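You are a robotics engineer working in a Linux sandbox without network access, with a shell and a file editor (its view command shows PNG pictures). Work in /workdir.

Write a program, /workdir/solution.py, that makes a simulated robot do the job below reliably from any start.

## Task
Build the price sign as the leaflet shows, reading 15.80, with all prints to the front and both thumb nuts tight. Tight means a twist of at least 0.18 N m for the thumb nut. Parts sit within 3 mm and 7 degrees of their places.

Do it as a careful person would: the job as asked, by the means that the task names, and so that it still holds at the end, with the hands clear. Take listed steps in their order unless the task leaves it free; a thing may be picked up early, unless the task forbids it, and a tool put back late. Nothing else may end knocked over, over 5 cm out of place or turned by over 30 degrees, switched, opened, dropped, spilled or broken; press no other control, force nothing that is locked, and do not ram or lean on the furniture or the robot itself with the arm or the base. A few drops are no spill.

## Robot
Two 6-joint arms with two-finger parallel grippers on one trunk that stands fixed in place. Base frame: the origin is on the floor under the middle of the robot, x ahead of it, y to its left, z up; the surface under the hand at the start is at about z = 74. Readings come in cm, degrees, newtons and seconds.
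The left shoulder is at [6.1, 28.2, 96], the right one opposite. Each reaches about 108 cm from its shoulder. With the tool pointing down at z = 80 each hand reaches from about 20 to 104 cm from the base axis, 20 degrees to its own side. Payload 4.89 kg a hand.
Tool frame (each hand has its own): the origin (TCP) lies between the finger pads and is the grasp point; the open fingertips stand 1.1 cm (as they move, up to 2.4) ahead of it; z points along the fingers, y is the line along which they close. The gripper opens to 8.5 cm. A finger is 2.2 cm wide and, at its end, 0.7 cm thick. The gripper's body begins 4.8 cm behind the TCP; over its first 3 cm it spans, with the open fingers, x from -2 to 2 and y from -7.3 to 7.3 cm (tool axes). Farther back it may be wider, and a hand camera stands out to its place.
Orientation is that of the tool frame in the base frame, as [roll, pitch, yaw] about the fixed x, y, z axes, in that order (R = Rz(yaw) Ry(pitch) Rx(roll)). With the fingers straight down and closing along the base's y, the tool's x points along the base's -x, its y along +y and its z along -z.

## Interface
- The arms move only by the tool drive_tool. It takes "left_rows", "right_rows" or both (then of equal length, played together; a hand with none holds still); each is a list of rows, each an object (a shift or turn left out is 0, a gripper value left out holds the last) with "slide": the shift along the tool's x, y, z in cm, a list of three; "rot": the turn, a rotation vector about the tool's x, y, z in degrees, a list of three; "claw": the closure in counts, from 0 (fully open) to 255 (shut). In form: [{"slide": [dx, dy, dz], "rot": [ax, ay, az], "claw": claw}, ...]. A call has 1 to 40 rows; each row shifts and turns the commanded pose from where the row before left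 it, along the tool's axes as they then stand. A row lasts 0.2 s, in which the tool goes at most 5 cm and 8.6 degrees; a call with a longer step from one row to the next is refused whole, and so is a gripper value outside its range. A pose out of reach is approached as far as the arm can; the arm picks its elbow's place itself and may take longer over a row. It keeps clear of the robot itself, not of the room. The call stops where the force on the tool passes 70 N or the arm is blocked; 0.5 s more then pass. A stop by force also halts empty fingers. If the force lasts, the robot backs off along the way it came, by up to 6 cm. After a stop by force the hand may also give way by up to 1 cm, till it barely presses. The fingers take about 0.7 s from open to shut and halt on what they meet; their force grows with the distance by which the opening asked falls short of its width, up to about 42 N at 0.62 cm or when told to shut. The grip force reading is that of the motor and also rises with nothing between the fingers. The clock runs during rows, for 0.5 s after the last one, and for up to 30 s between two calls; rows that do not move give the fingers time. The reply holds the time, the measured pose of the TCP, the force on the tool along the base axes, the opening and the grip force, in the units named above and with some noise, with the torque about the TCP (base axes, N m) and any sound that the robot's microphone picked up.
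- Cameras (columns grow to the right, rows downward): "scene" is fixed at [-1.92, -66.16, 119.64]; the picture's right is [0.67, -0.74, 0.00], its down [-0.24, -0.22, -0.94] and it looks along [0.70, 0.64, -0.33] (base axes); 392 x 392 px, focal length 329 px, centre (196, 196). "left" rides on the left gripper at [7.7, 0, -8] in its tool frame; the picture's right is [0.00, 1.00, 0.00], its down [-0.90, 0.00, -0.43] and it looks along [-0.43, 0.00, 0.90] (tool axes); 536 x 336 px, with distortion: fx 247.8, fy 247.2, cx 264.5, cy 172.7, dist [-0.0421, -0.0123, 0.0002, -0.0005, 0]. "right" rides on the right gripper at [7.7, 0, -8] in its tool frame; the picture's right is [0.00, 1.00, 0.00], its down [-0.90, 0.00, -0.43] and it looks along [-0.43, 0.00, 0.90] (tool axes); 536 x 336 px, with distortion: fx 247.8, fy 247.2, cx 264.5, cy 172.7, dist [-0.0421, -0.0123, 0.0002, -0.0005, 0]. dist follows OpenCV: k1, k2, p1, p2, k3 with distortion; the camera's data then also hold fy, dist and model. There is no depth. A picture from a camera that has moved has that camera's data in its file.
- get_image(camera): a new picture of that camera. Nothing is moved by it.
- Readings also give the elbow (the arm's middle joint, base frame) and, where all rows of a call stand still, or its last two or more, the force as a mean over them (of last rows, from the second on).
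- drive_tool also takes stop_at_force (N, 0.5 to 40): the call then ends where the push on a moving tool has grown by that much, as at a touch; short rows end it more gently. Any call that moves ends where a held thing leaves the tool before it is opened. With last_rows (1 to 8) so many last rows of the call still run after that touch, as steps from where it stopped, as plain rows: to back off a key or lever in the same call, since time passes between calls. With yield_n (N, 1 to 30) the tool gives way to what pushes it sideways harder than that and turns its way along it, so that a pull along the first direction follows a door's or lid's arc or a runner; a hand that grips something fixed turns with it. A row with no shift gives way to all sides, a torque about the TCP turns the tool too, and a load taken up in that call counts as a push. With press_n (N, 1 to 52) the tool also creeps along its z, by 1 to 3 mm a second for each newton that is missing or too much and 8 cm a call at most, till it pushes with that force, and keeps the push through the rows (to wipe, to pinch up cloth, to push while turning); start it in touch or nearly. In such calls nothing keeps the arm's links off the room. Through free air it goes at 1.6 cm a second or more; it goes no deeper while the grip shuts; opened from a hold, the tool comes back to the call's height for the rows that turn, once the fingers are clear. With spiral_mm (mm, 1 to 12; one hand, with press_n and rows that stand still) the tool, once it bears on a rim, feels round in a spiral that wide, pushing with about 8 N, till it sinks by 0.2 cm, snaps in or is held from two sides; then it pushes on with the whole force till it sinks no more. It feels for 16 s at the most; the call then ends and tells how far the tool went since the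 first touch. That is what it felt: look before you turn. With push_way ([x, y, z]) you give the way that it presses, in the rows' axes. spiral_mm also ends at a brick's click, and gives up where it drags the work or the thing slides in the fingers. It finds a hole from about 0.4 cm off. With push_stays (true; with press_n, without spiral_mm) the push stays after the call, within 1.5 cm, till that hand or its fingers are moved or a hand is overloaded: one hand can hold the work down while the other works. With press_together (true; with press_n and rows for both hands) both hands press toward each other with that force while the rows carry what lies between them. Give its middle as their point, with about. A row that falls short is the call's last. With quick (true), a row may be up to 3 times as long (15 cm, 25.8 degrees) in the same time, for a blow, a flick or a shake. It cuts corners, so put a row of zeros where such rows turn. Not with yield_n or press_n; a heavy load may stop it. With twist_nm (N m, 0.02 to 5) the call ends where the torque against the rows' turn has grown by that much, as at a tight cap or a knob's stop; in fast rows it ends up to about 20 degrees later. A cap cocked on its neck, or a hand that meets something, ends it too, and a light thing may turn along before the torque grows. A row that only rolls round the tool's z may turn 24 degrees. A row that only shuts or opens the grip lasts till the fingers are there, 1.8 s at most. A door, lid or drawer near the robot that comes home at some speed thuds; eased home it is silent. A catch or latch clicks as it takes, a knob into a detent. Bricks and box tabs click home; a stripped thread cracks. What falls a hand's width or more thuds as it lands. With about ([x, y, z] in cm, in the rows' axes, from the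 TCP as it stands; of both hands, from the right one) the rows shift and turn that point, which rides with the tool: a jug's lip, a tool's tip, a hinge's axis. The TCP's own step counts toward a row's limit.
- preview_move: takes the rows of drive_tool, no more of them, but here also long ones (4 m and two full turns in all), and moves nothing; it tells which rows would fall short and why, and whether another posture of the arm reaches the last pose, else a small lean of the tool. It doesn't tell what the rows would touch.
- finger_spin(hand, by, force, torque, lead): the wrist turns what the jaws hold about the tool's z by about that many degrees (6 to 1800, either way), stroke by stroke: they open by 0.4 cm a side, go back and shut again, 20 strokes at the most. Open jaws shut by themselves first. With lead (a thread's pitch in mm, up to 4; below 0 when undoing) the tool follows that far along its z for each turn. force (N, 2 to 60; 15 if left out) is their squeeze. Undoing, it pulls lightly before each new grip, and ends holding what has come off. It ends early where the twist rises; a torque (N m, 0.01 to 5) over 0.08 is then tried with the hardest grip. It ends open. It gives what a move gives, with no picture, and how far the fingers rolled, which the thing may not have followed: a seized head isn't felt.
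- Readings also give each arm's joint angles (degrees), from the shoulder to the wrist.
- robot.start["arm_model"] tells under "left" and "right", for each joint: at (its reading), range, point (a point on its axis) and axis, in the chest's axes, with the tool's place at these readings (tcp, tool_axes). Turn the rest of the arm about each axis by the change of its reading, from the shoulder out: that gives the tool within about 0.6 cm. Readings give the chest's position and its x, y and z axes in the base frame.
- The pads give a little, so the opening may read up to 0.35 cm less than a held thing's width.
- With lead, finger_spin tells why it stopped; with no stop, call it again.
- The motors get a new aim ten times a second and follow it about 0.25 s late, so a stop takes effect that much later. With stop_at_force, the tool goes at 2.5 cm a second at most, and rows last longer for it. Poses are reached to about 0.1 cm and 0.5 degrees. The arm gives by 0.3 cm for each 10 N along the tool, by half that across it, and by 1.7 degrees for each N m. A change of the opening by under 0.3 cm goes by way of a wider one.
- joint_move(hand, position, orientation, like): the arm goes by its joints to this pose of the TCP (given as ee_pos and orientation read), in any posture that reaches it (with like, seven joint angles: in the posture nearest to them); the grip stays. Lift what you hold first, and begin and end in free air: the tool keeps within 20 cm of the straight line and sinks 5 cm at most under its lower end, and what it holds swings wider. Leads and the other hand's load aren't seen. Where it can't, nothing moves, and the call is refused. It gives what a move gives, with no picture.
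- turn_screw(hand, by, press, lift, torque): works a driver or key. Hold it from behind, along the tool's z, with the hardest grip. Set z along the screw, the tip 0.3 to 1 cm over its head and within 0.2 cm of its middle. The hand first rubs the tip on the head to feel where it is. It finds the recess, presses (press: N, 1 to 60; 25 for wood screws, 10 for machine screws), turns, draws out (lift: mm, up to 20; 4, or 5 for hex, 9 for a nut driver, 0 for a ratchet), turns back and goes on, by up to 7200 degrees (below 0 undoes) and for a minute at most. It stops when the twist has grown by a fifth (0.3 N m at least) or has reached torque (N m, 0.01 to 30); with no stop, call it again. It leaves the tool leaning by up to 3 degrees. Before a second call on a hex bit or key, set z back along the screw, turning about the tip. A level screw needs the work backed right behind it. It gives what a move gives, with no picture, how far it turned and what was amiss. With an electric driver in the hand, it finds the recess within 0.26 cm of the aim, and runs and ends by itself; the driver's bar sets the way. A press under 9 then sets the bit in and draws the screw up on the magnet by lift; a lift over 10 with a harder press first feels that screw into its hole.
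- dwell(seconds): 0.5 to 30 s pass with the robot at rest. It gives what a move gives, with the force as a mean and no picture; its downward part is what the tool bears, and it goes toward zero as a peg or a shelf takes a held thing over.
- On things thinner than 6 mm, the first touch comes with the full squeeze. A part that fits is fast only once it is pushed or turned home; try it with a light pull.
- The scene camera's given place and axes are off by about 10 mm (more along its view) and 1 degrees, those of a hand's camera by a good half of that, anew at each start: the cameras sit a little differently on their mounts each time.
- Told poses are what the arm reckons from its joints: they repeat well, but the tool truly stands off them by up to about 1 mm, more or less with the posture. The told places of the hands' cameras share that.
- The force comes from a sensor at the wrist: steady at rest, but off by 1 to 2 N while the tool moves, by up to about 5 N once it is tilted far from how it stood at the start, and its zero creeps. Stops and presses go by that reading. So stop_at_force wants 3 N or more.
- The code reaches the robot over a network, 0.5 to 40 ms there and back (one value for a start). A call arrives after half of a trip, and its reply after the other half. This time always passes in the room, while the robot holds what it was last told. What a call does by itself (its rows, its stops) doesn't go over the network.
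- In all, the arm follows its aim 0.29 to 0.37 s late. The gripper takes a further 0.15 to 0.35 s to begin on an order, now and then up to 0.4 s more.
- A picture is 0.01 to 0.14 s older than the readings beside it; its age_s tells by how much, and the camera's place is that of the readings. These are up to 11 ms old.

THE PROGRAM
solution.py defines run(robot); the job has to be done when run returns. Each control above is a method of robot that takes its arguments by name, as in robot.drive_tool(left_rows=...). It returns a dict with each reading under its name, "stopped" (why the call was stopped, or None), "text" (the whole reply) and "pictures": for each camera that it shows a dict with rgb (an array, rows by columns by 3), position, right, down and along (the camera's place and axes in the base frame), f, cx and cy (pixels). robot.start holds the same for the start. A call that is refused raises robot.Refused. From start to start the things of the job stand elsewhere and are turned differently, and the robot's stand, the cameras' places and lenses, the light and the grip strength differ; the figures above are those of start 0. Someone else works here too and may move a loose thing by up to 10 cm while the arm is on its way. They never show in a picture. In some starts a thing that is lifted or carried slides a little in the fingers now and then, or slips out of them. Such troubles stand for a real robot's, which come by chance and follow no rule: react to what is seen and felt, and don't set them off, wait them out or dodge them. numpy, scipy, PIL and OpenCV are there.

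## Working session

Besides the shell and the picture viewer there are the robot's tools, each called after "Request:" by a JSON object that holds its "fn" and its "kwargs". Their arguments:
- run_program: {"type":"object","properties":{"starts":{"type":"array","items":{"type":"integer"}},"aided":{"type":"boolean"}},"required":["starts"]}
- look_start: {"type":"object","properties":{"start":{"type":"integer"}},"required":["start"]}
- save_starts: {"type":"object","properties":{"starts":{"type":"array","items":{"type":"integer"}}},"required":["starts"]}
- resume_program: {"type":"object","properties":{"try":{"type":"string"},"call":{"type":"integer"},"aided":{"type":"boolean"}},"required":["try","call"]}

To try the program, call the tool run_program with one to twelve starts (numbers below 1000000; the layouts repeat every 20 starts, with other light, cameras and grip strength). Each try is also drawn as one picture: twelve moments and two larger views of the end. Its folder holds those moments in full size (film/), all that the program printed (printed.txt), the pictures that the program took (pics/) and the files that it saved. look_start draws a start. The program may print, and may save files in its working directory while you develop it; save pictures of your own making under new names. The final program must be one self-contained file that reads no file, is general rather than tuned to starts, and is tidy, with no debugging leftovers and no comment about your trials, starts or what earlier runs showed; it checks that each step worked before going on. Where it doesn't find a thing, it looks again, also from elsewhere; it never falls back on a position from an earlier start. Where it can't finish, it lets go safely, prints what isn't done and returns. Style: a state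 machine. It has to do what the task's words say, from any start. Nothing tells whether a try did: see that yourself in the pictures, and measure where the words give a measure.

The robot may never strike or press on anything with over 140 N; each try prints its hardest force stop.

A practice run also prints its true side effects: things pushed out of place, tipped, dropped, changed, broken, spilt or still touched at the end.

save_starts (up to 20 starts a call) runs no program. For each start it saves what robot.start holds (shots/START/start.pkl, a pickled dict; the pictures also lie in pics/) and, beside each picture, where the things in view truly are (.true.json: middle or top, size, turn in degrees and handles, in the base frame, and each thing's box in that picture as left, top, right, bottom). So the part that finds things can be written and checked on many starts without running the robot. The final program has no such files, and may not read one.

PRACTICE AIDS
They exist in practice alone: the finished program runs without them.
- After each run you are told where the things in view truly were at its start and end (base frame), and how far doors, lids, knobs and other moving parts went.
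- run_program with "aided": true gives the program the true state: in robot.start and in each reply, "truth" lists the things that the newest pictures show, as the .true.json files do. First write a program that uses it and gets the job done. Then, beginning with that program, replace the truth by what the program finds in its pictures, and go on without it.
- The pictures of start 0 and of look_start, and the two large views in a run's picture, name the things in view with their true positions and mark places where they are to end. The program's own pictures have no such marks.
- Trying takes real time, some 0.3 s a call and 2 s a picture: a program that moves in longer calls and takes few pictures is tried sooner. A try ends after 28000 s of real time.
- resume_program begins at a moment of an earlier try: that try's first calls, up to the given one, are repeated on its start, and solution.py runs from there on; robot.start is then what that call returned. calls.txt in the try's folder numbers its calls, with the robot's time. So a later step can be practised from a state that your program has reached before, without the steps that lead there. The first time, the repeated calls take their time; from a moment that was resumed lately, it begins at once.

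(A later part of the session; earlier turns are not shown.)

View /workdir/runs/073_start323/film.png

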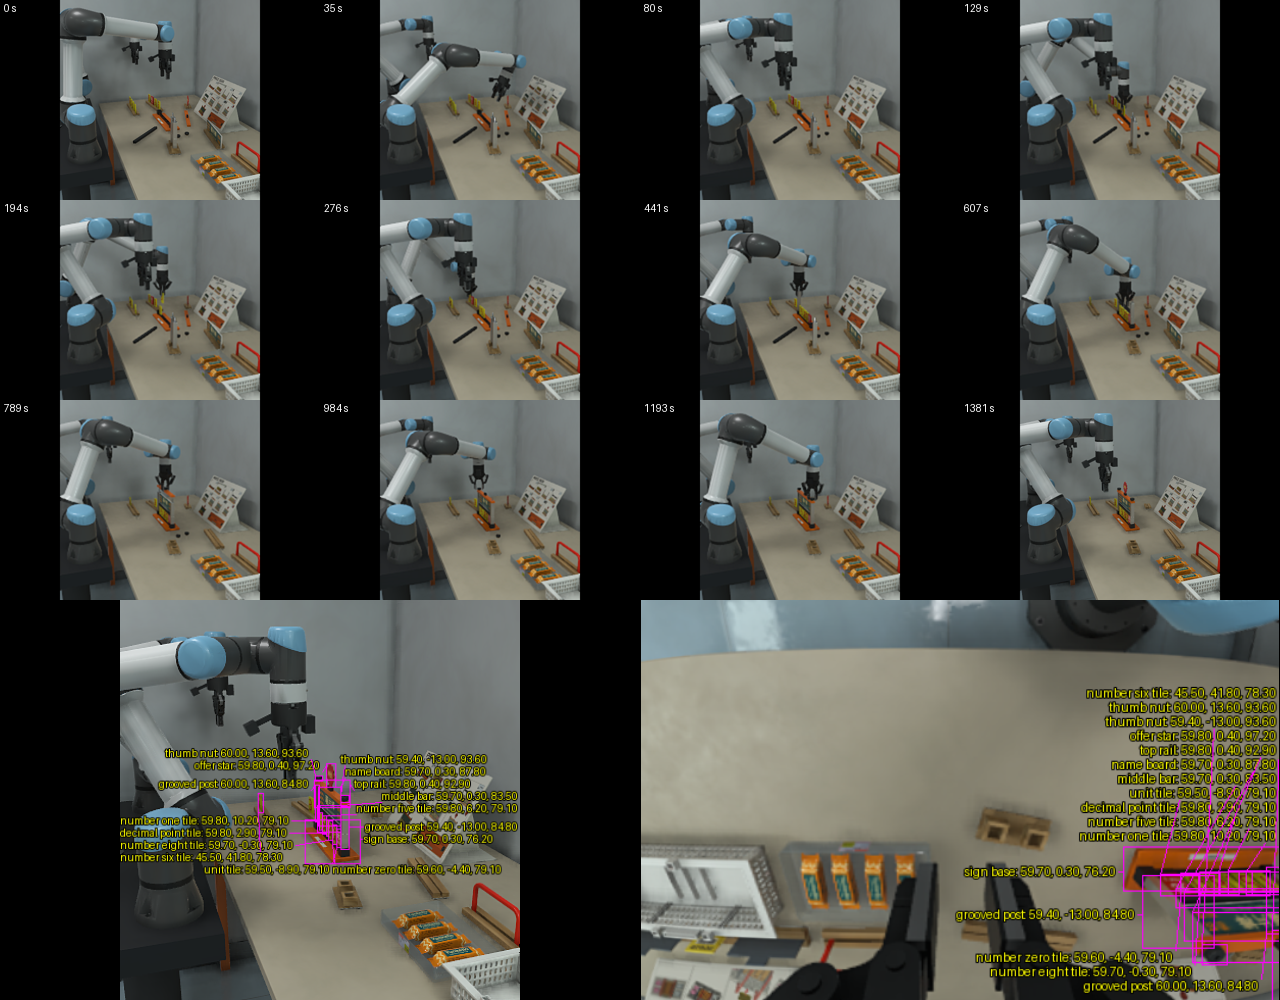

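View /workdir/runs/073_start312/film.png

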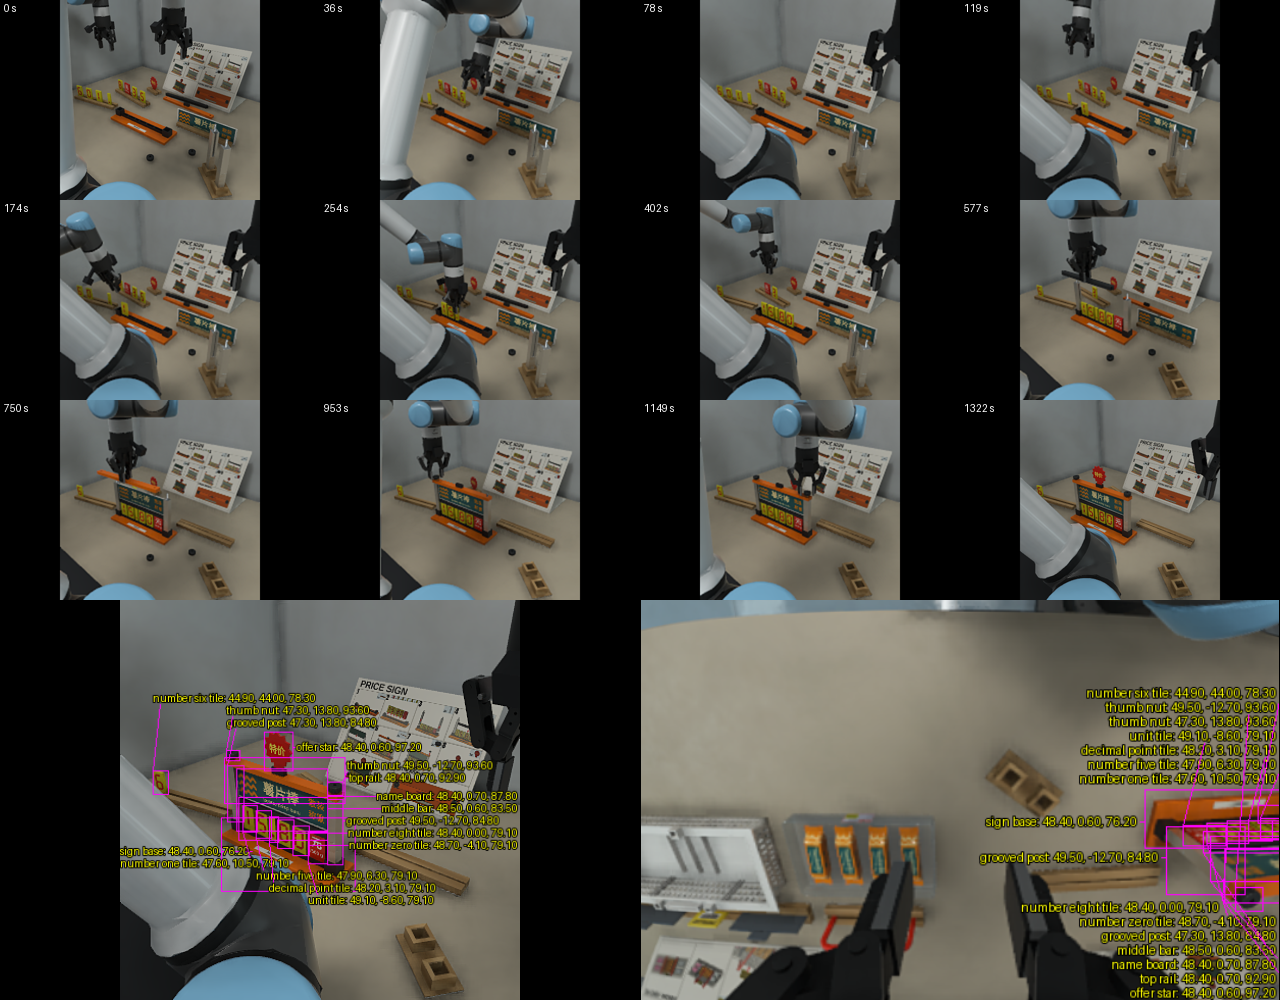

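Request:
{"fn": "run_program", "kwargs": {"starts": [324,325,326,327,328,329,330,331,332,333,334,335]}}

```text
start 324: the program ran to its end; ended at 1219 s after 587 calls; force stops 0; side effects: none; picture: runs/074_start324/film.png
truly, at the start (base frame, cm): sign base middle [46.3, -9.8, 76.2], turned 110.0 degrees; number one tile middle [65.4, 31.9, 78.3], turned -71.0 degrees; number five tile middle [80.2, 23.6, 78.3], turned -75.0 degrees; decimal point tile middle [67.5, 25.6, 78.3], turned -71.0 degrees; number eight tile middle [75.2, 42.8, 78.3], turned -75.0 degrees; number zero tile middle [63.3, 38.2, 78.3], turned -71.0 degrees; unit tile middle [77.0, 36.4, 78.3], turned -75.0 degrees; grooved post middle [70.6, -34.3, 84.0], turned -117.0 degrees; grooved post middle [67.4, -40.5, 84.0], turned 63.0 degrees; middle bar middle [61.7, 12.3, 74.7], turned 167.0 degrees; name board middle [90.1, -29.9, 78.4], turned -83.0 degrees; top rail middle [79.2, 2.5, 75.3], turned -167.0 degrees; offer star middle [88.4, 26.9, 79.2], turned -76.0 degrees; thumb nut middle [69.9, -7.8, 74.8], turned -25.0 degrees; thumb nut middle [71.3, -14.4, 74.8], turned -53.0 degrees; number six tile middle [61.1, 44.4, 78.3], turned -71.0 degrees
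truly, at the end (base frame, cm): sign base middle [46.3, -9.8, 76.2], turned 110.0 degrees; number one tile middle [49.8, -19.1, 79.1], turned 110.0 degrees; number five tile middle [48.4, -15.3, 79.1], turned 109.0 degrees; decimal point tile middle [47.2, -12.2, 79.1], turned 110.0 degrees; number eight tile middle [46.1, -9.2, 79.1], turned 110.0 degrees; number zero tile middle [44.7, -5.4, 79.1], turned 110.0 degrees; unit tile middle [43.1, -1.2, 79.1], turned 110.0 degrees; grooved post middle [50.9, -22.3, 84.8], turned 108.0 degrees; grooved post middle [41.8, 2.7, 84.8], turned -72.0 degrees; middle bar middle [46.3, -9.8, 83.5], turned 110.0 degrees; name board middle [46.4, -9.9, 87.8], turned 110.0 degrees; top rail middle [46.3, -9.9, 92.9], turned 110.0 degrees; offer star middle [46.3, -9.9, 97.2], turned 110.0 degrees; thumb nut middle [41.8, 2.7, 93.6], turned 42.0 degrees; thumb nut middle [50.9, -22.3, 93.6], turned -160.0 degrees
approach: the board rack is not where it was
The sign is built, and both nuts are tight.

start 325: the program ran to its end; ended at 1202 s after 596 calls; force stops 0; side effects: none; picture: runs/074_start325/film.png
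truly, at the start (base frame, cm): sign base middle [67.5, -1.2, 76.2], turned -83.0 degrees; number one tile middle [51.9, 30.0, 78.3], turned -59.0 degrees; number five tile middle [66.8, 21.9, 78.3], turned -98.0 degrees; decimal point tile middle [55.3, 24.3, 78.3], turned -59.0 degrees; number eight tile middle [69.4, 41.5, 78.3], turned -98.0 degrees; number zero tile middle [48.6, 35.7, 78.3], turned -59.0 degrees; unit tile middle [68.5, 35.0, 78.3], turned -98.0 degrees; grooved post middle [67.2, -37.9, 84.0], turned -114.0 degrees; grooved post middle [64.3, -44.3, 84.0], turned 66.0 degrees; middle bar middle [44.8, 0.2, 74.7], turned -165.0 degrees; name board middle [82.2, -34.0, 78.4], turned -97.0 degrees; top rail middle [79.0, -1.1, 75.3], turned 82.0 degrees; offer star middle [80.4, 27.4, 79.2], turned -124.0 degrees; thumb nut middle [54.7, -16.7, 74.8], turned -156.0 degrees; thumb nut middle [61.2, -24.7, 74.8], turned -103.0 degrees; number six tile middle [45.2, 41.3, 78.3], turned -59.0 degrees
truly, at the end (base frame, cm): sign base middle [67.5, -1.2, 76.2], turned -83.0 degrees; number one tile middle [66.3, 8.6, 79.1], turned -83.0 degrees; number five tile middle [66.8, 4.5, 79.1], turned -83.0 degrees; decimal point tile middle [67.1, 1.3, 79.1], turned -83.0 degrees; number eight tile middle [67.6, -1.8, 79.1], turned -83.0 degrees; number zero tile middle [68.1, -5.9, 79.1], turned -83.0 degrees; unit tile middle [68.6, -10.4, 79.1], turned -83.0 degrees; grooved post middle [65.9, 12.0, 84.8], turned -85.0 degrees; grooved post middle [69.1, -14.4, 84.8], turned 95.0 degrees; middle bar middle [67.5, -1.2, 83.5], turned -83.0 degrees; name board middle [67.5, -1.1, 87.8], turned -83.0 degrees; top rail middle [67.6, -1.1, 92.9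], turned 97.0 degrees; offer star middle [67.6, -1.1, 97.2], turned -83.0 degrees; thumb nut middle [65.9, 12.0, 93.6], turned -101.0 degrees; thumb nut middle [69.1, -14.4, 93.6], turned -49.0 degrees; number six tile middle [45.2, 41.3, 78.3], turned -59.0 degrees
The sign is built, and both nuts are tight.

start 326: the program ran to its end; ended at 1246 s after 587 calls; force stops 0; side effects: none; picture: runs/074_start326/film.png
truly, at the start (base frame, cm): sign base middle [63.0, 4.1, 76.2], turned -82.0 degrees; number one tile middle [44.9, 34.4, 78.3], turned -115.0 degrees; number five tile middle [59.7, 29.5, 78.3], turned -106.0 degrees; decimal point tile middle [42.1, 28.5, 78.3], turned -115.0 degrees; number eight tile middle [65.2, 48.5, 78.3], turned -106.0 degrees; number zero tile middle [47.7, 40.4, 78.3], turned -115.0 degrees; unit tile middle [63.4, 42.2, 78.3], turned -106.0 degrees; grooved post middle [39.2, -19.5, 84.0], turned -84.0 degrees; grooved post middle [39.9, -26.5, 84.0], turned 96.0 degrees; middle bar middle [43.8, 3.9, 74.7], turned 138.0 degrees; name board middle [73.2, -31.0, 78.4], turned -105.0 degrees; top rail middle [76.1, 12.4, 75.3], turned -83.0 degrees; offer star middle [76.7, 36.5, 79.2], turned -57.0 degrees; thumb nut middle [55.8, -22.5, 74.8], turned 48.0 degrees; thumb nut middle [56.5, -16.7, 74.8], turned -71.0 degrees; number six tile middle [50.5, 46.4, 78.3], turned -115.0 degrees
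truly, at the end (base frame, cm): sign base middle [63.0, 4.1, 76.2], turned -82.0 degrees; number one tile middle [61.6, 13.8, 79.1], turned -81.0 degrees; number five tile middle [62.1, 9.8, 79.1], turned -82.0 degrees; decimal point tile middle [62.6, 6.7, 79.1], turned -82.0 degrees; number eight tile middle [63.0, 3.4, 79.1], turned -82.0 degrees; number zero tile middle [63.6, -0.6, 79.1], turned -81.0 degrees; unit tile middle [64.4, -5.0, 79.1], turned -82.0 degrees; grooved post middle [61.1, 17.2, 84.8], turned -84.0 degrees; grooved post middle [64.9, -9.0, 84.8], turned 97.0 degrees; middle bar middle [63.0, 4.1, 83.5], turned 99.0 degrees; name board middle [63.0, 4.2, 87.8], turned -81.0 degrees; top rail middle [63.0, 4.1, 92.9], turned -81.0 degrees; offer star middle [63.1, 4.1, 97.2], turned -82.0 degrees; thumb nut middle [64.9, -9.0, 93.6], turned 120.0 degrees; thumb nut middle [61.1, 17.2, 93.6], turned -59.0 degrees; number six tile middle [50.5, 46.4, 78.3], turned -115.0 degrees
The sign is built, and both nuts are tight.

start 327: the program ran to its end; ended at 1184 s after 576 calls; force stops 0; side effects: none; picture: runs/074_start327/film.png
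truly, at the start (base frame, cm): sign base middle [61.3, 7.3, 76.2], turned -90.0 degrees; number one tile middle [41.6, 30.1, 78.3], turned -91.0 degrees; number five tile middle [65.4, 31.3, 78.3], turned -87.0 degrees; decimal point tile middle [41.5, 23.5, 78.3], turned -91.0 degrees; number eight tile middle [64.4, 51.1, 78.3], turned -87.0 degrees; number zero tile middle [41.7, 36.7, 78.3], turned -91.0 degrees; unit tile middle [64.8, 44.5, 78.3], turned -87.0 degrees; grooved post middle [44.6, -26.3, 84.0], turned -67.0 degrees; grooved post middle [47.3, -32.8, 84.0], turned 113.0 degrees; middle bar middle [43.6, 5.8, 74.7], turned -63.0 degrees; name board middle [77.9, -26.0, 78.4], turned -91.0 degrees; top rail middle [76.8, 16.2, 75.3], turned -68.0 degrees; offer star middle [80.5, 39.8, 79.2], turned -89.0 degrees; thumb nut middle [71.5, -3.4, 74.8], turned 21.0 degrees; thumb nut middle [79.3, -8.3, 74.8], turned 30.0 degrees; number three tile middle [65.1, 37.9, 78.3], turned -87.0 degrees
truly, at the end (base frame, cm): sign base middle [61.3, 7.3, 76.2], turned -90.0 degrees; number one tile middle [61.2, 17.1, 79.1], turned -89.0 degrees; number five tile middle [61.2, 13.1, 79.1], turned -90.0 degrees; decimal point tile middle [61.2, 9.9, 79.1], turned -89.0 degrees; number eight tile middle [61.3, 6.6, 79.1], turned -89.0 degrees; number zero tile middle [61.3, 2.5, 79.1], turned -89.0 degrees; unit tile middle [61.3, -2.0, 79.1], turned -90.0 degrees; grooved post middle [61.2, 20.6, 84.8], turned -92.0 degrees; grooved post middle [61.3, -6.0, 84.8], turned 88.0 degrees; middle bar middle [61.3, 7.3, 83.5], turned -90.0 degrees; name board middle [61.2, 7.3, 87.8], turned -89.0 degrees; top rail middle [61.3, 7.3, 92.9], turned -89.0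 degrees; offer star middle [61.3, 7.2, 97.2], turned -90.0 degrees; thumb nut middle [61.2, 20.5, 93.6], turned 27.0 degrees; thumb nut middle [61.3, -6.0, 93.6], turned 84.0 degrees; number six tile middle [41.8, 43.3, 78.3], turned -91.0 degrees
The sign is built, and both nuts are tight.

start 328: the program ran to its end; ended at 1287 s after 633 calls; force stops 0; side effects: none; picture: runs/074_start328/film.png
truly, at the start (base frame, cm): sign base middle [65.4, -0.1, 76.2], turned -92.0 degrees; number one tile middle [53.4, 28.2, 78.3], turned -99.0 degrees; number five tile middle [68.4, 23.6, 78.3], turned -89.0 degrees; decimal point tile middle [52.3, 21.7, 78.3], turned -99.0 degrees; number eight tile middle [67.9, 43.4, 78.3], turned -89.0 degrees; number zero tile middle [54.5, 34.7, 78.3], turned -99.0 degrees; unit tile middle [68.1, 36.8, 78.3], turned -89.0 degrees; grooved post middle [58.4, -30.0, 84.0], turned -102.0 degrees; grooved post middle [57.0, -36.9, 84.0], turned 78.0 degrees; middle bar middle [44.8, -1.4, 74.7], turned 27.0 degrees; name board middle [69.7, -33.6, 78.4], turned -77.0 degrees; top rail middle [77.6, -2.3, 75.3], turned 86.0 degrees; offer star middle [83.0, 29.4, 79.2], turned -55.0 degrees; thumb nut middle [53.5, -21.7, 74.8], turned -22.0 degrees; thumb nut middle [60.7, -20.9, 74.8], turned 38.0 degrees; number six tile middle [55.6, 41.2, 78.3], turned -99.0 degrees
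truly, at the end (base frame, cm): sign base middle [65.4, -0.1, 76.2], turned -92.0 degrees; number one tile middle [65.7, 9.8, 79.1], turned -92.0 degrees; number five tile middle [65.6, 5.7, 79.1], turned -92.0 degrees; decimal point tile middle [65.5, 2.5, 79.1], turned -92.0 degrees; number eight tile middle [65.4, -0.7, 79.1], turned -92.0 degrees; number zero tile middle [65.3, -4.8, 79.1], turned -91.0 degrees; unit tile middle [65.1, -9.3, 79.1], turned -91.0 degrees; grooved post middle [65.9, 13.2, 84.8], turned -94.0 degrees; grooved post middle [65.0, -13.3, 84.8], turned 86.0 degrees; middle bar middle [65.4, 0.0, 83.5], turned -92.0 degrees; name board middle [65.4, 0.0, 87.8], turned -92.0 degrees; top rail middle [65.4, 0.0, 92.9], turned 89.0 degrees; offer star middle [65.5, 0.0, 97.2], turned -91.0 degrees; thumb nut middle [65.0, -13.3, 93.6], turned 24.0 degrees; thumb nut middle [65.9, 13.2, 93.6], turned 32.0 degrees; number six tile middle [55.6, 41.2, 78.3], turned -99.0 degrees
grasp: the fingers did not close on the bar
find: the bar is not where it was
verify: the star does not sit right
The sign is built, and both nuts are tight.

start 329: the program ran to its end; ended at 1333 s after 674 calls; force stops 0; side effects: none; picture: runs/074_start329/film.png
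truly, at the start (base frame, cm): sign base middle [62.6, -4.3, 76.2], turned -87.0 degrees; number one tile middle [52.5, 28.3, 78.3], turned -117.0 degrees; number five tile middle [66.4, 17.1, 78.3], turned -93.0 degrees; decimal point tile middle [49.5, 22.5, 78.3], turned -117.0 degrees; number eight tile middle [67.3, 36.8, 78.3], turned -93.0 degrees; number zero tile middle [55.5, 34.2, 78.3], turned -117.0 degrees; unit tile middle [67.1, 30.2, 78.3], turned -93.0 degrees; grooved post middle [69.9, -36.6, 84.0], turned -90.0 degrees; grooved post middle [69.9, -43.6, 84.0], turned 90.0 degrees; middle bar middle [42.5, -1.2, 74.7], turned 106.0 degrees; name board middle [80.4, -31.5, 78.4], turned -93.0 degrees; top rail middle [78.8, -1.5, 75.3], turned -77.0 degrees; offer star middle [79.2, 20.6, 79.2], turned -70.0 degrees; thumb nut middle [43.2, -23.8, 74.8], turned -24.0 degrees; thumb nut middle [70.0, -27.0, 74.8], turned -17.0 degrees; number six tile middle [58.5, 40.1, 78.3], turned -117.0 degrees
truly, at the end (base frame, cm): sign base middle [62.6, -4.3, 76.2], turned -87.0 degrees; number one tile middle [62.0, 5.5, 79.1], turned -87.0 degrees; number five tile middle [62.2, 1.4, 79.1], turned -87.0 degrees; decimal point tile middle [62.4, -1.8, 79.1], turned -87.0 degrees; number eight tile middle [62.6, -5.0, 79.1], turned -87.0 degrees; number zero tile middle [62.8, -9.1, 79.1], turned -87.0 degrees; unit tile middle [63.1, -13.5, 79.1], turned -87.0 degrees; grooved post middle [61.9, 8.9, 84.8], turned -89.0 degrees; grooved post middle [63.3, -17.6, 84.8], turned 91.0 degrees; middle bar middle [62.6, -4.3, 83.5], turned 93.0 degrees; name board middle [62.6, -4.3, 87.8], turned -87.0 degrees; top rail middle [62.6, -4.3, 92.9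], turned -86.0 degrees; offer star middle [62.6, -4.3, 97.2], turned -86.0 degrees; thumb nut middle [63.3, -17.5, 93.6], turned 41.0 degrees; thumb nut middle [61.9, 8.9, 93.6], turned 26.0 degrees; number six tile middle [58.5, 40.1, 78.3], turned -117.0 degrees
grasp: the part slipped out of the fingers
grasp: the right arm was stopped: stopped in row 6 (right hand): the force on the tool changed by as much as was asked; the commanded pose now lies on the row's line, as far along as the tool got
find: the rail is not where it was
The sign is built, and both nuts are tight.

start 330: the program ran to its end; ended at 1279 s after 608 calls; force stops 0; side effects: none; picture: runs/074_start330/film.png
truly, at the start (base frame, cm): sign base middle [64.0, -1.5, 76.2], turned -90.0 degrees; number one tile middle [45.7, 28.7, 78.3], turned -62.0 degrees; number five tile middle [61.7, 21.6, 78.3], turned -92.0 degrees; decimal point tile middle [48.8, 22.9, 78.3], turned -62.0 degrees; number eight tile middle [62.3, 41.4, 78.3], turned -92.0 degrees; number zero tile middle [42.6, 34.5, 78.3], turned -62.0 degrees; unit tile middle [62.2, 34.8, 78.3], turned -92.0 degrees; grooved post middle [51.1, -40.0, 84.0], turned -51.0 degrees; grooved post middle [55.5, -45.5, 84.0], turned 129.0 degrees; middle bar middle [49.1, 2.5, 74.7], turned 77.0 degrees; name board middle [75.3, -32.9, 78.4], turned -109.0 degrees; top rail middle [77.2, 4.0, 75.3], turned -102.0 degrees; offer star middle [81.1, 29.6, 79.2], turned -102.0 degrees; thumb nut middle [51.0, -30.8, 74.8], turned 173.0 degrees; thumb nut middle [55.7, -22.7, 74.8], turned 12.0 degrees; number three tile middle [61.9, 28.2, 78.3], turned -92.0 degrees
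truly, at the end (base frame, cm): sign base middle [64.0, -1.5, 76.2], turned -90.0 degrees; number one tile middle [63.9, 8.4, 79.1], turned -89.0 degrees; number five tile middle [64.0, 4.3, 79.1], turned -90.0 degrees; decimal point tile middle [64.0, 1.1, 79.1], turned -90.0 degrees; number eight tile middle [63.9, -2.1, 79.1], turned -89.0 degrees; number zero tile middle [64.0, -6.2, 79.1], turned -90.0 degrees; unit tile middle [64.0, -10.7, 79.1], turned -90.0 degrees; grooved post middle [64.0, 11.8, 84.8], turned -92.0 degrees; grooved post middle [64.0, -14.7, 84.8], turned 88.0 degrees; middle bar middle [64.0, -1.5, 83.5], turned 90.0 degrees; name board middle [64.0, -1.4, 87.8], turned -90.0 degrees; top rail middle [64.0, -1.5, 92.9], turned -90.0 degrees; offer star middle [64.0, -1.5, 97.2], turned -90.0 degrees; thumb nut middle [64.0, -14.7, 93.6], turned -134.0 degrees; thumb nut middle [64.0, 11.8, 93.6], turned 59.0 degrees; number six tile middle [39.5, 40.4, 78.3], turned -62.0 degrees
approach: the nut is not where it was
The sign is built, and both nuts are tight.

start 331: the program ran to its end; ended at 1589 s after 789 calls; force stops 0; side effects: none; picture: runs/074_start331/film.png
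truly, at the start (base frame, cm): sign base middle [71.0, -3.0, 76.2], turned -88.0 degrees; number one tile middle [57.8, 28.3, 78.3], turned -80.0 degrees; number five tile middle [68.4, 23.4, 78.3], turned -84.0 degrees; decimal point tile middle [58.9, 21.8, 78.3], turned -80.0 degrees; number eight tile middle [66.2, 43.1, 78.3], turned -84.0 degrees; number zero tile middle [56.7, 34.8, 78.3], turned -80.0 degrees; unit tile middle [67.0, 36.5, 78.3], turned -84.0 degrees; grooved post middle [60.2, -36.4, 84.0], turned -67.0 degrees; grooved post middle [62.9, -42.8, 84.0], turned 113.0 degrees; middle bar middle [46.1, -1.1, 74.7], turned 36.0 degrees; name board middle [75.1, -36.3, 78.4], turned -78.0 degrees; top rail middle [80.0, 0.3, 75.3], turned -91.0 degrees; offer star middle [86.9, 20.7, 79.2], turned -78.0 degrees; thumb nut middle [60.1, -14.5, 74.8], turned -113.0 degrees; thumb nut middle [61.4, -27.1, 74.8], turned 170.0 degrees; number six tile middle [55.5, 41.3, 78.3], turned -80.0 degrees
truly, at the end (base frame, cm): sign base middle [71.0, -3.0, 76.2], turned -88.0 degrees; number one tile middle [70.7, 6.8, 79.1], turned -88.0 degrees; number five tile middle [70.8, 2.7, 79.1], turned -89.0 degrees; decimal point tile middle [70.9, -0.4, 79.1], turned -89.0 degrees; number eight tile middle [71.0, -3.7, 79.1], turned -88.0 degrees; number zero tile middle [71.1, -7.8, 79.1], turned -89.0 degrees; unit tile middle [71.2, -12.3, 79.1], turned -88.0 degrees; grooved post middle [70.6, 10.3, 84.8], turned -91.0 degrees; grooved post middle [71.3, -16.3, 84.8], turned 90.0 degrees; middle bar middle [71.0, -3.1, 83.5], turned -88.0 degrees; name board middle [71.0, -3.0, 87.8], turned -88.0 degrees; top rail middle [71.1, -2.9, 92.9],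 turned -88.0 degrees; offer star middle [70.9, -2.9, 97.2], turned -88.0 degrees; thumb nut middle [70.6, 10.3, 93.6], turned -60.0 degrees; thumb nut middle [71.3, -16.3, 93.6], turned 136.0 degrees; number six tile middle [55.5, 41.3, 78.3], turned -80.0 degrees
grasp: the fingers did not close on the bar
find: the bar is not where it was
carry: the part slipped out of the fingers
carry: the part slipped out of the fingers
set_down: the part slipped out of the fingers
carry: the part slipped out of the fingers
The sign is built, and both nuts are tight.

start 332: the program ran to its end; ended at 1222 s after 589 calls; force stops 0; side effects: none; picture: runs/074_start332/film.png
truly, at the start (base frame, cm): sign base middle [48.4, 0.6, 76.2], turned -85.0 degrees; number one tile middle [48.1, 31.2, 78.3], turned -76.0 degrees; number five tile middle [62.0, 14.1, 78.3], turned -95.0 degrees; decimal point tile middle [49.7, 24.8, 78.3], turned -76.0 degrees; number eight tile middle [63.8, 33.8, 78.3], turned -95.0 degrees; number zero tile middle [46.5, 37.6, 78.3], turned -76.0 degrees; unit tile middle [63.3, 27.3, 78.3], turned -95.0 degrees; grooved post middle [44.8, -34.5, 84.0], turned -127.0 degrees; grooved post middle [40.6, -40.2, 84.0], turned 53.0 degrees; middle bar middle [79.5, 0.3, 74.7], turned -85.0 degrees; name board middle [61.3, -22.1, 78.4], turned -85.0 degrees; top rail middle [74.3, -4.0, 75.3], turned 90.0 degrees; offer star middle [76.4, 20.2, 79.2], turned -103.0 degrees; thumb nut middle [36.5, -16.0, 74.8], turned -41.0 degrees; thumb nut middle [48.4, -25.3, 74.8], turned 136.0 degrees; number six tile middle [44.9, 44.0, 78.3], turned -76.0 degrees
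truly, at the end (base frame, cm): sign base middle [48.4, 0.6, 76.2], turned -85.0 degrees; number one tile middle [47.6, 10.4, 79.1], turned -85.0 degrees; number five tile middle [47.9, 6.3, 79.1], turned -86.0 degrees; decimal point tile middle [48.1, 3.2, 79.1], turned -85.0 degrees; number eight tile middle [48.4, 0.0, 79.1], turned -85.0 degrees; number zero tile middle [48.7, -4.1, 79.1], turned -85.0 degrees; unit tile middle [49.1, -8.6, 79.1], turned -85.0 degrees; grooved post middle [47.3, 13.9, 84.8], turned -88.0 degrees; grooved post middle [49.5, -12.7, 84.8], turned 93.0 degrees; middle bar middle [48.4, 0.6, 83.5], turned -85.0 degrees; name board middle [48.4, 0.6, 87.8], turned -85.0 degrees; top rail middle [48.4, 0.7, 92.9], turned 95.0 degrees; offer star middle [48.3, 0.7, 97.2], turned -85.0 degrees; thumb nut middle [47.3, 13.9, 93.6], turned 10.0 degrees; thumb nut middle [49.5, -12.7, 93.6], turned -170.0 degrees; number six tile middle [44.9, 44.0, 78.3], turned -76.0 degrees
The sign is built, and both nuts are tight.

start 333: the program ran to its end; ended at 1339 s after 658 calls; force stops 0; side effects: none; picture: runs/074_start333/film.png
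truly, at the start (base frame, cm): sign base middle [64.7, -3.9, 76.2], turned -97.0 degrees; number one tile middle [49.2, 30.3, 78.3], turned -81.0 degrees; number five tile middle [64.2, 23.9, 78.3], turned -109.0 degrees; decimal point tile middle [50.2, 23.7, 78.3], turned -81.0 degrees; number eight tile middle [70.6, 42.6, 78.3], turned -109.0 degrees; number zero tile middle [48.1, 36.8, 78.3], turned -81.0 degrees; unit tile middle [68.5, 36.4, 78.3], turned -109.0 degrees; grooved post middle [67.6, -38.7, 84.0], turned -107.0 degrees; grooved post middle [65.5, -45.4, 84.0], turned 73.0 degrees; middle bar middle [43.7, -0.5, 74.7], turned 48.0 degrees; name board middle [78.7, -33.4, 78.4], turned -106.0 degrees; top rail middle [78.3, -1.1, 75.3], turned 72.0 degrees; offer star middle [82.5, 26.1, 79.2], turned -91.0 degrees; thumb nut middle [48.5, -28.6, 74.8], turned -117.0 degrees; thumb nut middle [54.5, -13.7, 74.8], turned -97.0 degrees; number six tile middle [47.1, 43.3, 78.3], turned -81.0 degrees
truly, at the end (base frame, cm): sign base middle [64.7, -3.9, 76.2], turned -97.0 degrees; number one tile middle [65.9, 5.9, 79.1], turned -97.0 degrees; number five tile middle [65.3, 1.9, 79.1], turned -97.0 degrees; decimal point tile middle [65.0, -1.2, 79.1], turned -97.0 degrees; number eight tile middle [64.6, -4.4, 79.1], turned -97.0 degrees; number zero tile middle [64.1, -8.6, 79.1], turned -97.0 degrees; unit tile middle [63.6, -13.0, 79.1], turned -97.0 degrees; grooved post middle [66.3, 9.3, 84.8], turned -99.0 degrees; grooved post middle [63.1, -17.1, 84.8], turned 81.0 degrees; middle bar middle [64.7, -3.9, 83.5], turned 83.0 degrees; name board middle [64.7, -3.8, 87.8], turned -97.0 degrees; top rail middle [64.8, -3.8, 92.9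], turned 83.0 degrees; offer star middle [64.6, -3.7, 97.2], turned -97.0 degrees; thumb nut middle [63.1, -17.1, 93.6], turned -69.0 degrees; thumb nut middle [66.3, 9.3, 93.6], turned -55.0 degrees; number six tile middle [47.1, 43.3, 78.3], turned -81.0 degrees
carry: the part slipped out of the fingers
The sign is built, and both nuts are tight.

start 334: the program ran to its end; ended at 1219 s after 600 calls; force stops 0; side effects: none; picture: runs/074_start334/film.png
truly, at the start (base frame, cm): sign base middle [66.6, -0.2, 76.2], turned -90.0 degrees; number one tile middle [58.2, 28.8, 78.3], turned -85.0 degrees; number five tile middle [67.8, 25.7, 78.3], turned -87.0 degrees; decimal point tile middle [58.8, 22.2, 78.3], turned -85.0 degrees; number eight tile middle [66.7, 45.5, 78.3], turned -87.0 degrees; number zero tile middle [57.6, 35.4, 78.3], turned -85.0 degrees; unit tile middle [67.1, 38.9, 78.3], turned -87.0 degrees; grooved post middle [56.5, -37.2, 84.0], turned -103.0 degrees; grooved post middle [54.9, -44.0, 84.0], turned 77.0 degrees; middle bar middle [52.3, -6.0, 74.7], turned -121.0 degrees; name board middle [78.9, -31.7, 78.4], turned -82.0 degrees; top rail middle [78.4, -2.3, 75.3], turned -91.0 degrees; offer star middle [77.5, 29.2, 79.2], turned -102.0 degrees; thumb nut middle [37.7, -17.6, 74.8], turned 50.0 degrees; thumb nut middle [69.2, -25.1, 74.8], turned 116.0 degrees; number six tile middle [57.1, 41.9, 78.3], turned -85.0 degrees
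truly, at the end (base frame, cm): sign base middle [66.6, -0.2, 76.2], turned -90.0 degrees; number one tile middle [66.5, 9.6, 79.1], turned -89.0 degrees; number five tile middle [66.6, 5.5, 79.1], turned -90.0 degrees; decimal point tile middle [66.6, 2.3, 79.1], turned -90.0 degrees; number eight tile middle [66.5, -0.9, 79.1], turned -90.0 degrees; number zero tile middle [66.6, -5.0, 79.1], turned -90.0 degrees; unit tile middle [66.6, -9.4, 79.1], turned -90.0 degrees; grooved post middle [66.5, 13.1, 84.8], turned -91.0 degrees; grooved post middle [66.6, -13.5, 84.8], turned 88.0 degrees; middle bar middle [66.6, -0.2, 83.5], turned -89.0 degrees; name board middle [66.6, -0.2, 87.8], turned -90.0 degrees; top rail middle [66.6, -0.2, 92.9], turned -89.0 degrees; offer star middle [66.6, -0.2, 97.2], turned -89.0 degrees; thumb nut middle [66.6, -13.5, 93.6], turned 128.0 degrees; thumb nut middle [66.5, 13.1, 93.6], turned 154.0 degrees; number six tile middle [57.1, 41.9, 78.3], turned -85.0 degrees
carry: the part slipped out of the fingers
The sign is built, and both nuts are tight.

start 335: the program ran to its end; ended at 1230 s after 590 calls; force stops 0; side effects: none; picture: runs/074_start335/film.png
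truly, at the start (base frame, cm): sign base middle [57.1, 7.7, 76.2], turned -81.0 degrees; number one tile middle [36.9, 29.4, 78.3], turned -112.0 degrees; number five tile middle [64.0, 33.4, 78.3], turned -92.0 degrees; decimal point tile middle [34.4, 23.2, 78.3], turned -112.0 degrees; number eight tile middle [64.8, 53.2, 78.3], turned -92.0 degrees; number zero tile middle [39.4, 35.5, 78.3], turned -112.0 degrees; unit tile middle [64.6, 46.6, 78.3], turned -92.0 degrees; grooved post middle [47.9, -29.2, 84.0], turned -53.0 degrees; grooved post middle [52.1, -34.8, 84.0], turned 127.0 degrees; middle bar middle [36.5, 3.5, 74.7], turned -84.0 degrees; name board middle [73.1, -24.6, 78.4], turned -71.0 degrees; top rail middle [73.4, 8.1, 75.3], turned 66.0 degrees; offer star middle [77.6, 37.6, 79.2], turned -75.0 degrees; thumb nut middle [43.0, -1.3, 74.8], turned -33.0 degrees; thumb nut middle [53.9, -11.9, 74.8], turned -166.0 degrees; number three tile middle [64.3, 40.0, 78.3], turned -92.0 degrees
truly, at the end (base frame, cm): sign base middle [57.1, 7.7, 76.2], turned -81.0 degrees; number one tile middle [55.5, 17.4, 79.1], turned -81.0 degrees; number five tile middle [56.1, 13.4, 79.1], turned -82.0 degrees; decimal point tile middle [56.6, 10.2, 79.1], turned -81.0 degrees; number eight tile middle [57.1, 7.0, 79.1], turned -81.0 degrees; number zero tile middle [57.8, 3.0, 79.1], turned -81.0 degrees; unit tile middle [58.5, -1.4, 79.1], turned -81.0 degrees; grooved post middle [55.0, 20.8, 84.8], turned -83.0 degrees; grooved post middle [59.1, -5.5, 84.8], turned 97.0 degrees; middle bar middle [57.1, 7.7, 83.5], turned -81.0 degrees; name board middle [57.1, 7.6, 87.8], turned -81.0 degrees; top rail middle [57.1, 7.8, 92.9], turned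 -81.0 degrees; offer star middle [57.1, 7.7, 97.2], turned -81.0 degrees; thumb nut middle [55.0, 20.9, 93.6], turned -113.0 degrees; thumb nut middle [59.1, -5.5, 93.6], turned 169.0 degrees; number six tile middle [41.8, 41.6, 78.3], turned -112.0 degrees
The sign is built, and both nuts are tight.
```

```bash
cd /workdir; cat > /tmp/e074.txt <<'E'
324: 46.3 -9.8 110 | 49.8 -19.1 110 48.4 -15.3 109 47.2 -12.2 110 46.1 -9.2 110 44.7 -5.4 110 43.1 -1.2 110 50.9 -22.3 108 41.8 2.7 -72 46.3 -9.8 110 46.4 -9.9 110 46.3 -9.9 110 46.3 -9.9 110 41.8 2.7 0 50.9 -22.3 0
325: 67.5 -1.2 -83 | 66.3 8.6 -83 66.8 4.5 -83 67.1 1.3 -83 67.6 -1.8 -83 68.1 -5.9 -83 68.6 -10.4 -83 65.9 12.0 -85 69.1 -14.4 95 67.5 -1.2 -83 67.5 -1.1 -83 67.6 -1.1 97 67.6 -1.1 -83 65.9 12.0 0 69.1 -14.4 0
326: 63.0 4.1 -82 | 61.6 13.8 -81 62.1 9.8 -82 62.6 6.7 -82 63.0 3.4 -82 63.6 -0.6 -81 64.4 -5.0 -82 61.1 17.2 -84 64.9 -9.0 97 63.0 4.1 99 63.0 4.2 -81 63.0 4.1 -81 63.1 4.1 -82 64.9 -9.0 0 61.1 17.2 0
327: 61.3 7.3 -90 | 61.2 17.1 -89 61.2 13.1 -90 61.2 9.9 -89 61.3 6.6 -89 61.3 2.5 -89 61.3 -2.0 -90 61.2 20.6 -92 61.3 -6.0 88 61.3 7.3 -90 61.2 7.3 -89 61.3 7.3 -89 61.3 7.2 -90 61.2 20.5 0 61.3 -6.0 0
328: 65.4 -0.1 -92 | 65.7 9.8 -92 65.6 5.7 -92 65.5 2.5 -92 65.4 -0.7 -92 65.3 -4.8 -91 65.1 -9.3 -91 65.9 13.2 -94 65.0 -13.3 86 65.4 0.0 -92 65.4 0.0 -92 65.4 0.0 89 65.5 0.0 -91 65.0 -13.3 0 65.9 13.2 0
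329: 62.6 -4.3 -87 | 62.0 5.5 -87 62.2 1.4 -87 62.4 -1.8 -87 62.6 -5.0 -87 62.8 -9.1 -87 63.1 -13.5 -87 61.9 8.9 -89 63.3 -17.6 91 62.6 -4.3 93 62.6 -4.3 -87 62.6 -4.3 -86 62.6 -4.3 -86 63.3 -17.5 0 61.9 8.9 0
330: 64.0 -1.5 -90 | 63.9 8.4 -89 64.0 4.3 -90 64.0 1.1 -90 63.9 -2.1 -89 64.0 -6.2 -90 64.0 -10.7 -90 64.0 11.8 -92 64.0 -14.7 88 64.0 -1.5 90 64.0 -1.4 -90 64.0 -1.5 -90 64.0 -1.5 -90 64.0 -14.7 0 64.0 11.8 0
331: 71.0 -3.0 -88 | 70.7 6.8 -88 70.8 2.7 -89 70.9 -0.4 -89 71.0 -3.7 -88 71.1 -7.8 -89 71.2 -12.3 -88 70.6 10.3 -91 71.3 -16.3 90 71.0 -3.1 -88 71.0 -3.0 -88 71.1 -2.9 -88 70.9 -2.9 -88 70.6 10.3 0 71.3 -16.3 0
332: 48.4 0.6 -85 | 47.6 10.4 -85 47.9 6.3 -86 48.1 3.2 -85 48.4 0.0 -85 48.7 -4.1 -85 49.1 -8.6 -85 47.3 13.9 -88 49.5 -12.7 93 48.4 0.6 -85 48.4 0.6 -85 48.4 0.7 95 48.3 0.7 -85 47.3 13.9 0 49.5 -12.7 0
333: 64.7 -3.9 -97 | 65.9 5.9 -97 65.3 1.9 -97 65.0 -1.2 -97 64.6 -4.4 -97 64.1 -8.6 -97 63.6 -13.0 -97 66.3 9.3 -99 63.1 -17.1 81 64.7 -3.9 83 64.7 -3.8 -97 64.8 -3.8 83 64.6 -3.7 -97 63.1 -17.1 0 66.3 9.3 0
334: 66.6 -0.2 -90 | 66.5 9.6 -89 66.6 5.5 -90 66.6 2.3 -90 66.5 -0.9 -90 66.6 -5.0 -90 66.6 -9.4 -90 66.5 13.1 -91 66.6 -13.5 88 66.6 -0.2 -89 66.6 -0.2 -90 66.6 -0.2 -89 66.6 -0.2 -89 66.6 -13.5 0 66.5 13.1 0
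335: 57.1 7.7 -81 | 55.5 17.4 -81 56.1 13.4 -82 56.6 10.2 -81 57.1 7.0 -81 57.8 3.0 -81 58.5 -1.4 -81 55.0 20.8 -83 59.1 -5.5 97 57.1 7.7 -81 57.1 7.6 -81 57.1 7.8 -81 57.1 7.7 -81 55.0 20.9 0 59.1 -5.5 0
E
python tools/offsets.py /tmp/e074.txt; cmp solution.py v/final_073.py && cmp solution.py runs/074_start335/solution.py && echo same; for r in runs/073_* runs/074_*; do echo "$(basename $r): $(grep -v '^The sign' $r/printed.txt | cut -c1-45 | tr '\n' ';')"; done
```

```text
324 max off 0.14 (5) max turn 2.0
325 max off 0.14 (rail) max turn 2.0
326 max off 0.12 (8) max turn 2.0
327 max off 0.11 (nut) max turn 2.0
328 max off 0.14 (star) max turn 2.0
329 max off 0.11 (5) max turn 2.0
330 max off 0.10 (8) max turn 2.0
331 max off 0.14 (rail) max turn 3.0
332 max off 0.14 (star) max turn 3.0
333 max off 0.22 (star) max turn 2.0
334 max off 0.13 (8) max turn 2.0
335 max off 0.13 (8) max turn 2.0
same
073_start312: insert: the part slipped out of the fingers;
073_start313: inventory: not found: tile rack;
073_start314: 
073_start315: 
073_start316: grasp: the fingers did not close on the bar;find: the bar is not where it was;
073_start317: 
073_start318: 
073_start319: 
073_start320: verify: the star does not sit right;
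073_start321: grasp: the fingers did not close on the bar;find: the bar is not where it was;
073_start322: 
073_start323: carry: the part slipped out of the fingers;verify: the star does not sit right;verify: the star does not sit right;
074_start324: approach: the board rack is not where it was;
074_start325: 
074_start326: 
074_start327: 
074_start328: grasp: the fingers did not close on the bar;find: the bar is not where it was;verify: the star does not sit right;
074_start329: grasp: the part slipped out of the fingers;grasp: the right arm was stopped: stopped in ;find: the rail is not where it was;
074_start330: approach: the nut is not where it was;
074_start331: grasp: the fingers did not close on the bar;find: the bar is not where it was;carry: the part slipped out of the fingers;carry: the part slipped out of the fingers;set_down: the part slipped out of the fingers;carry: the part slipped out of the fingers;
074_start332: 
074_start333: carry: the part slipped out of the fingers;
074_start334: carry: the part slipped out of the fingers;
074_start335: 
```

View /workdir/runs/074_start331/film.png

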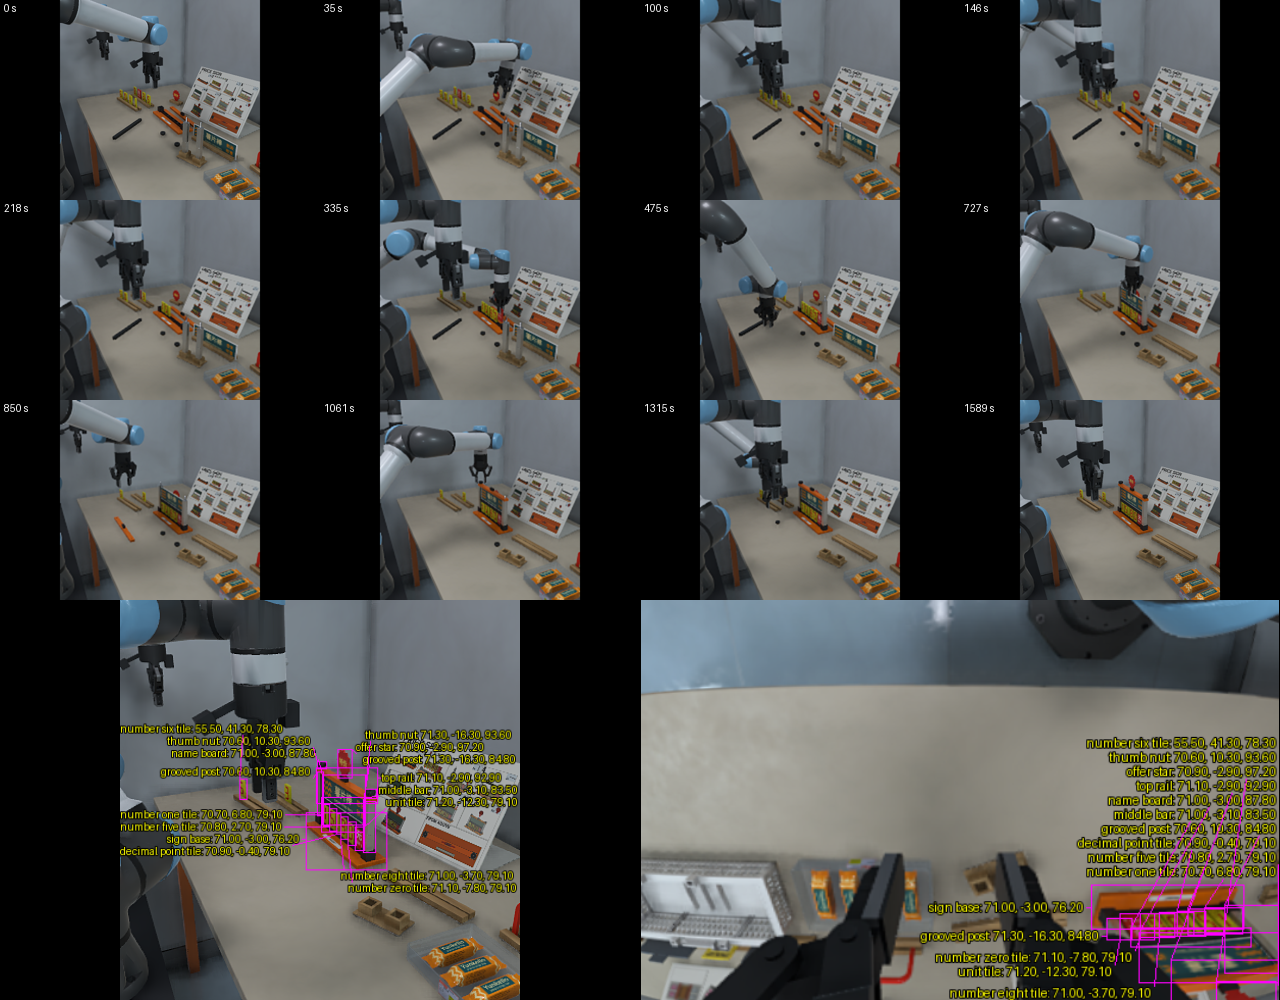

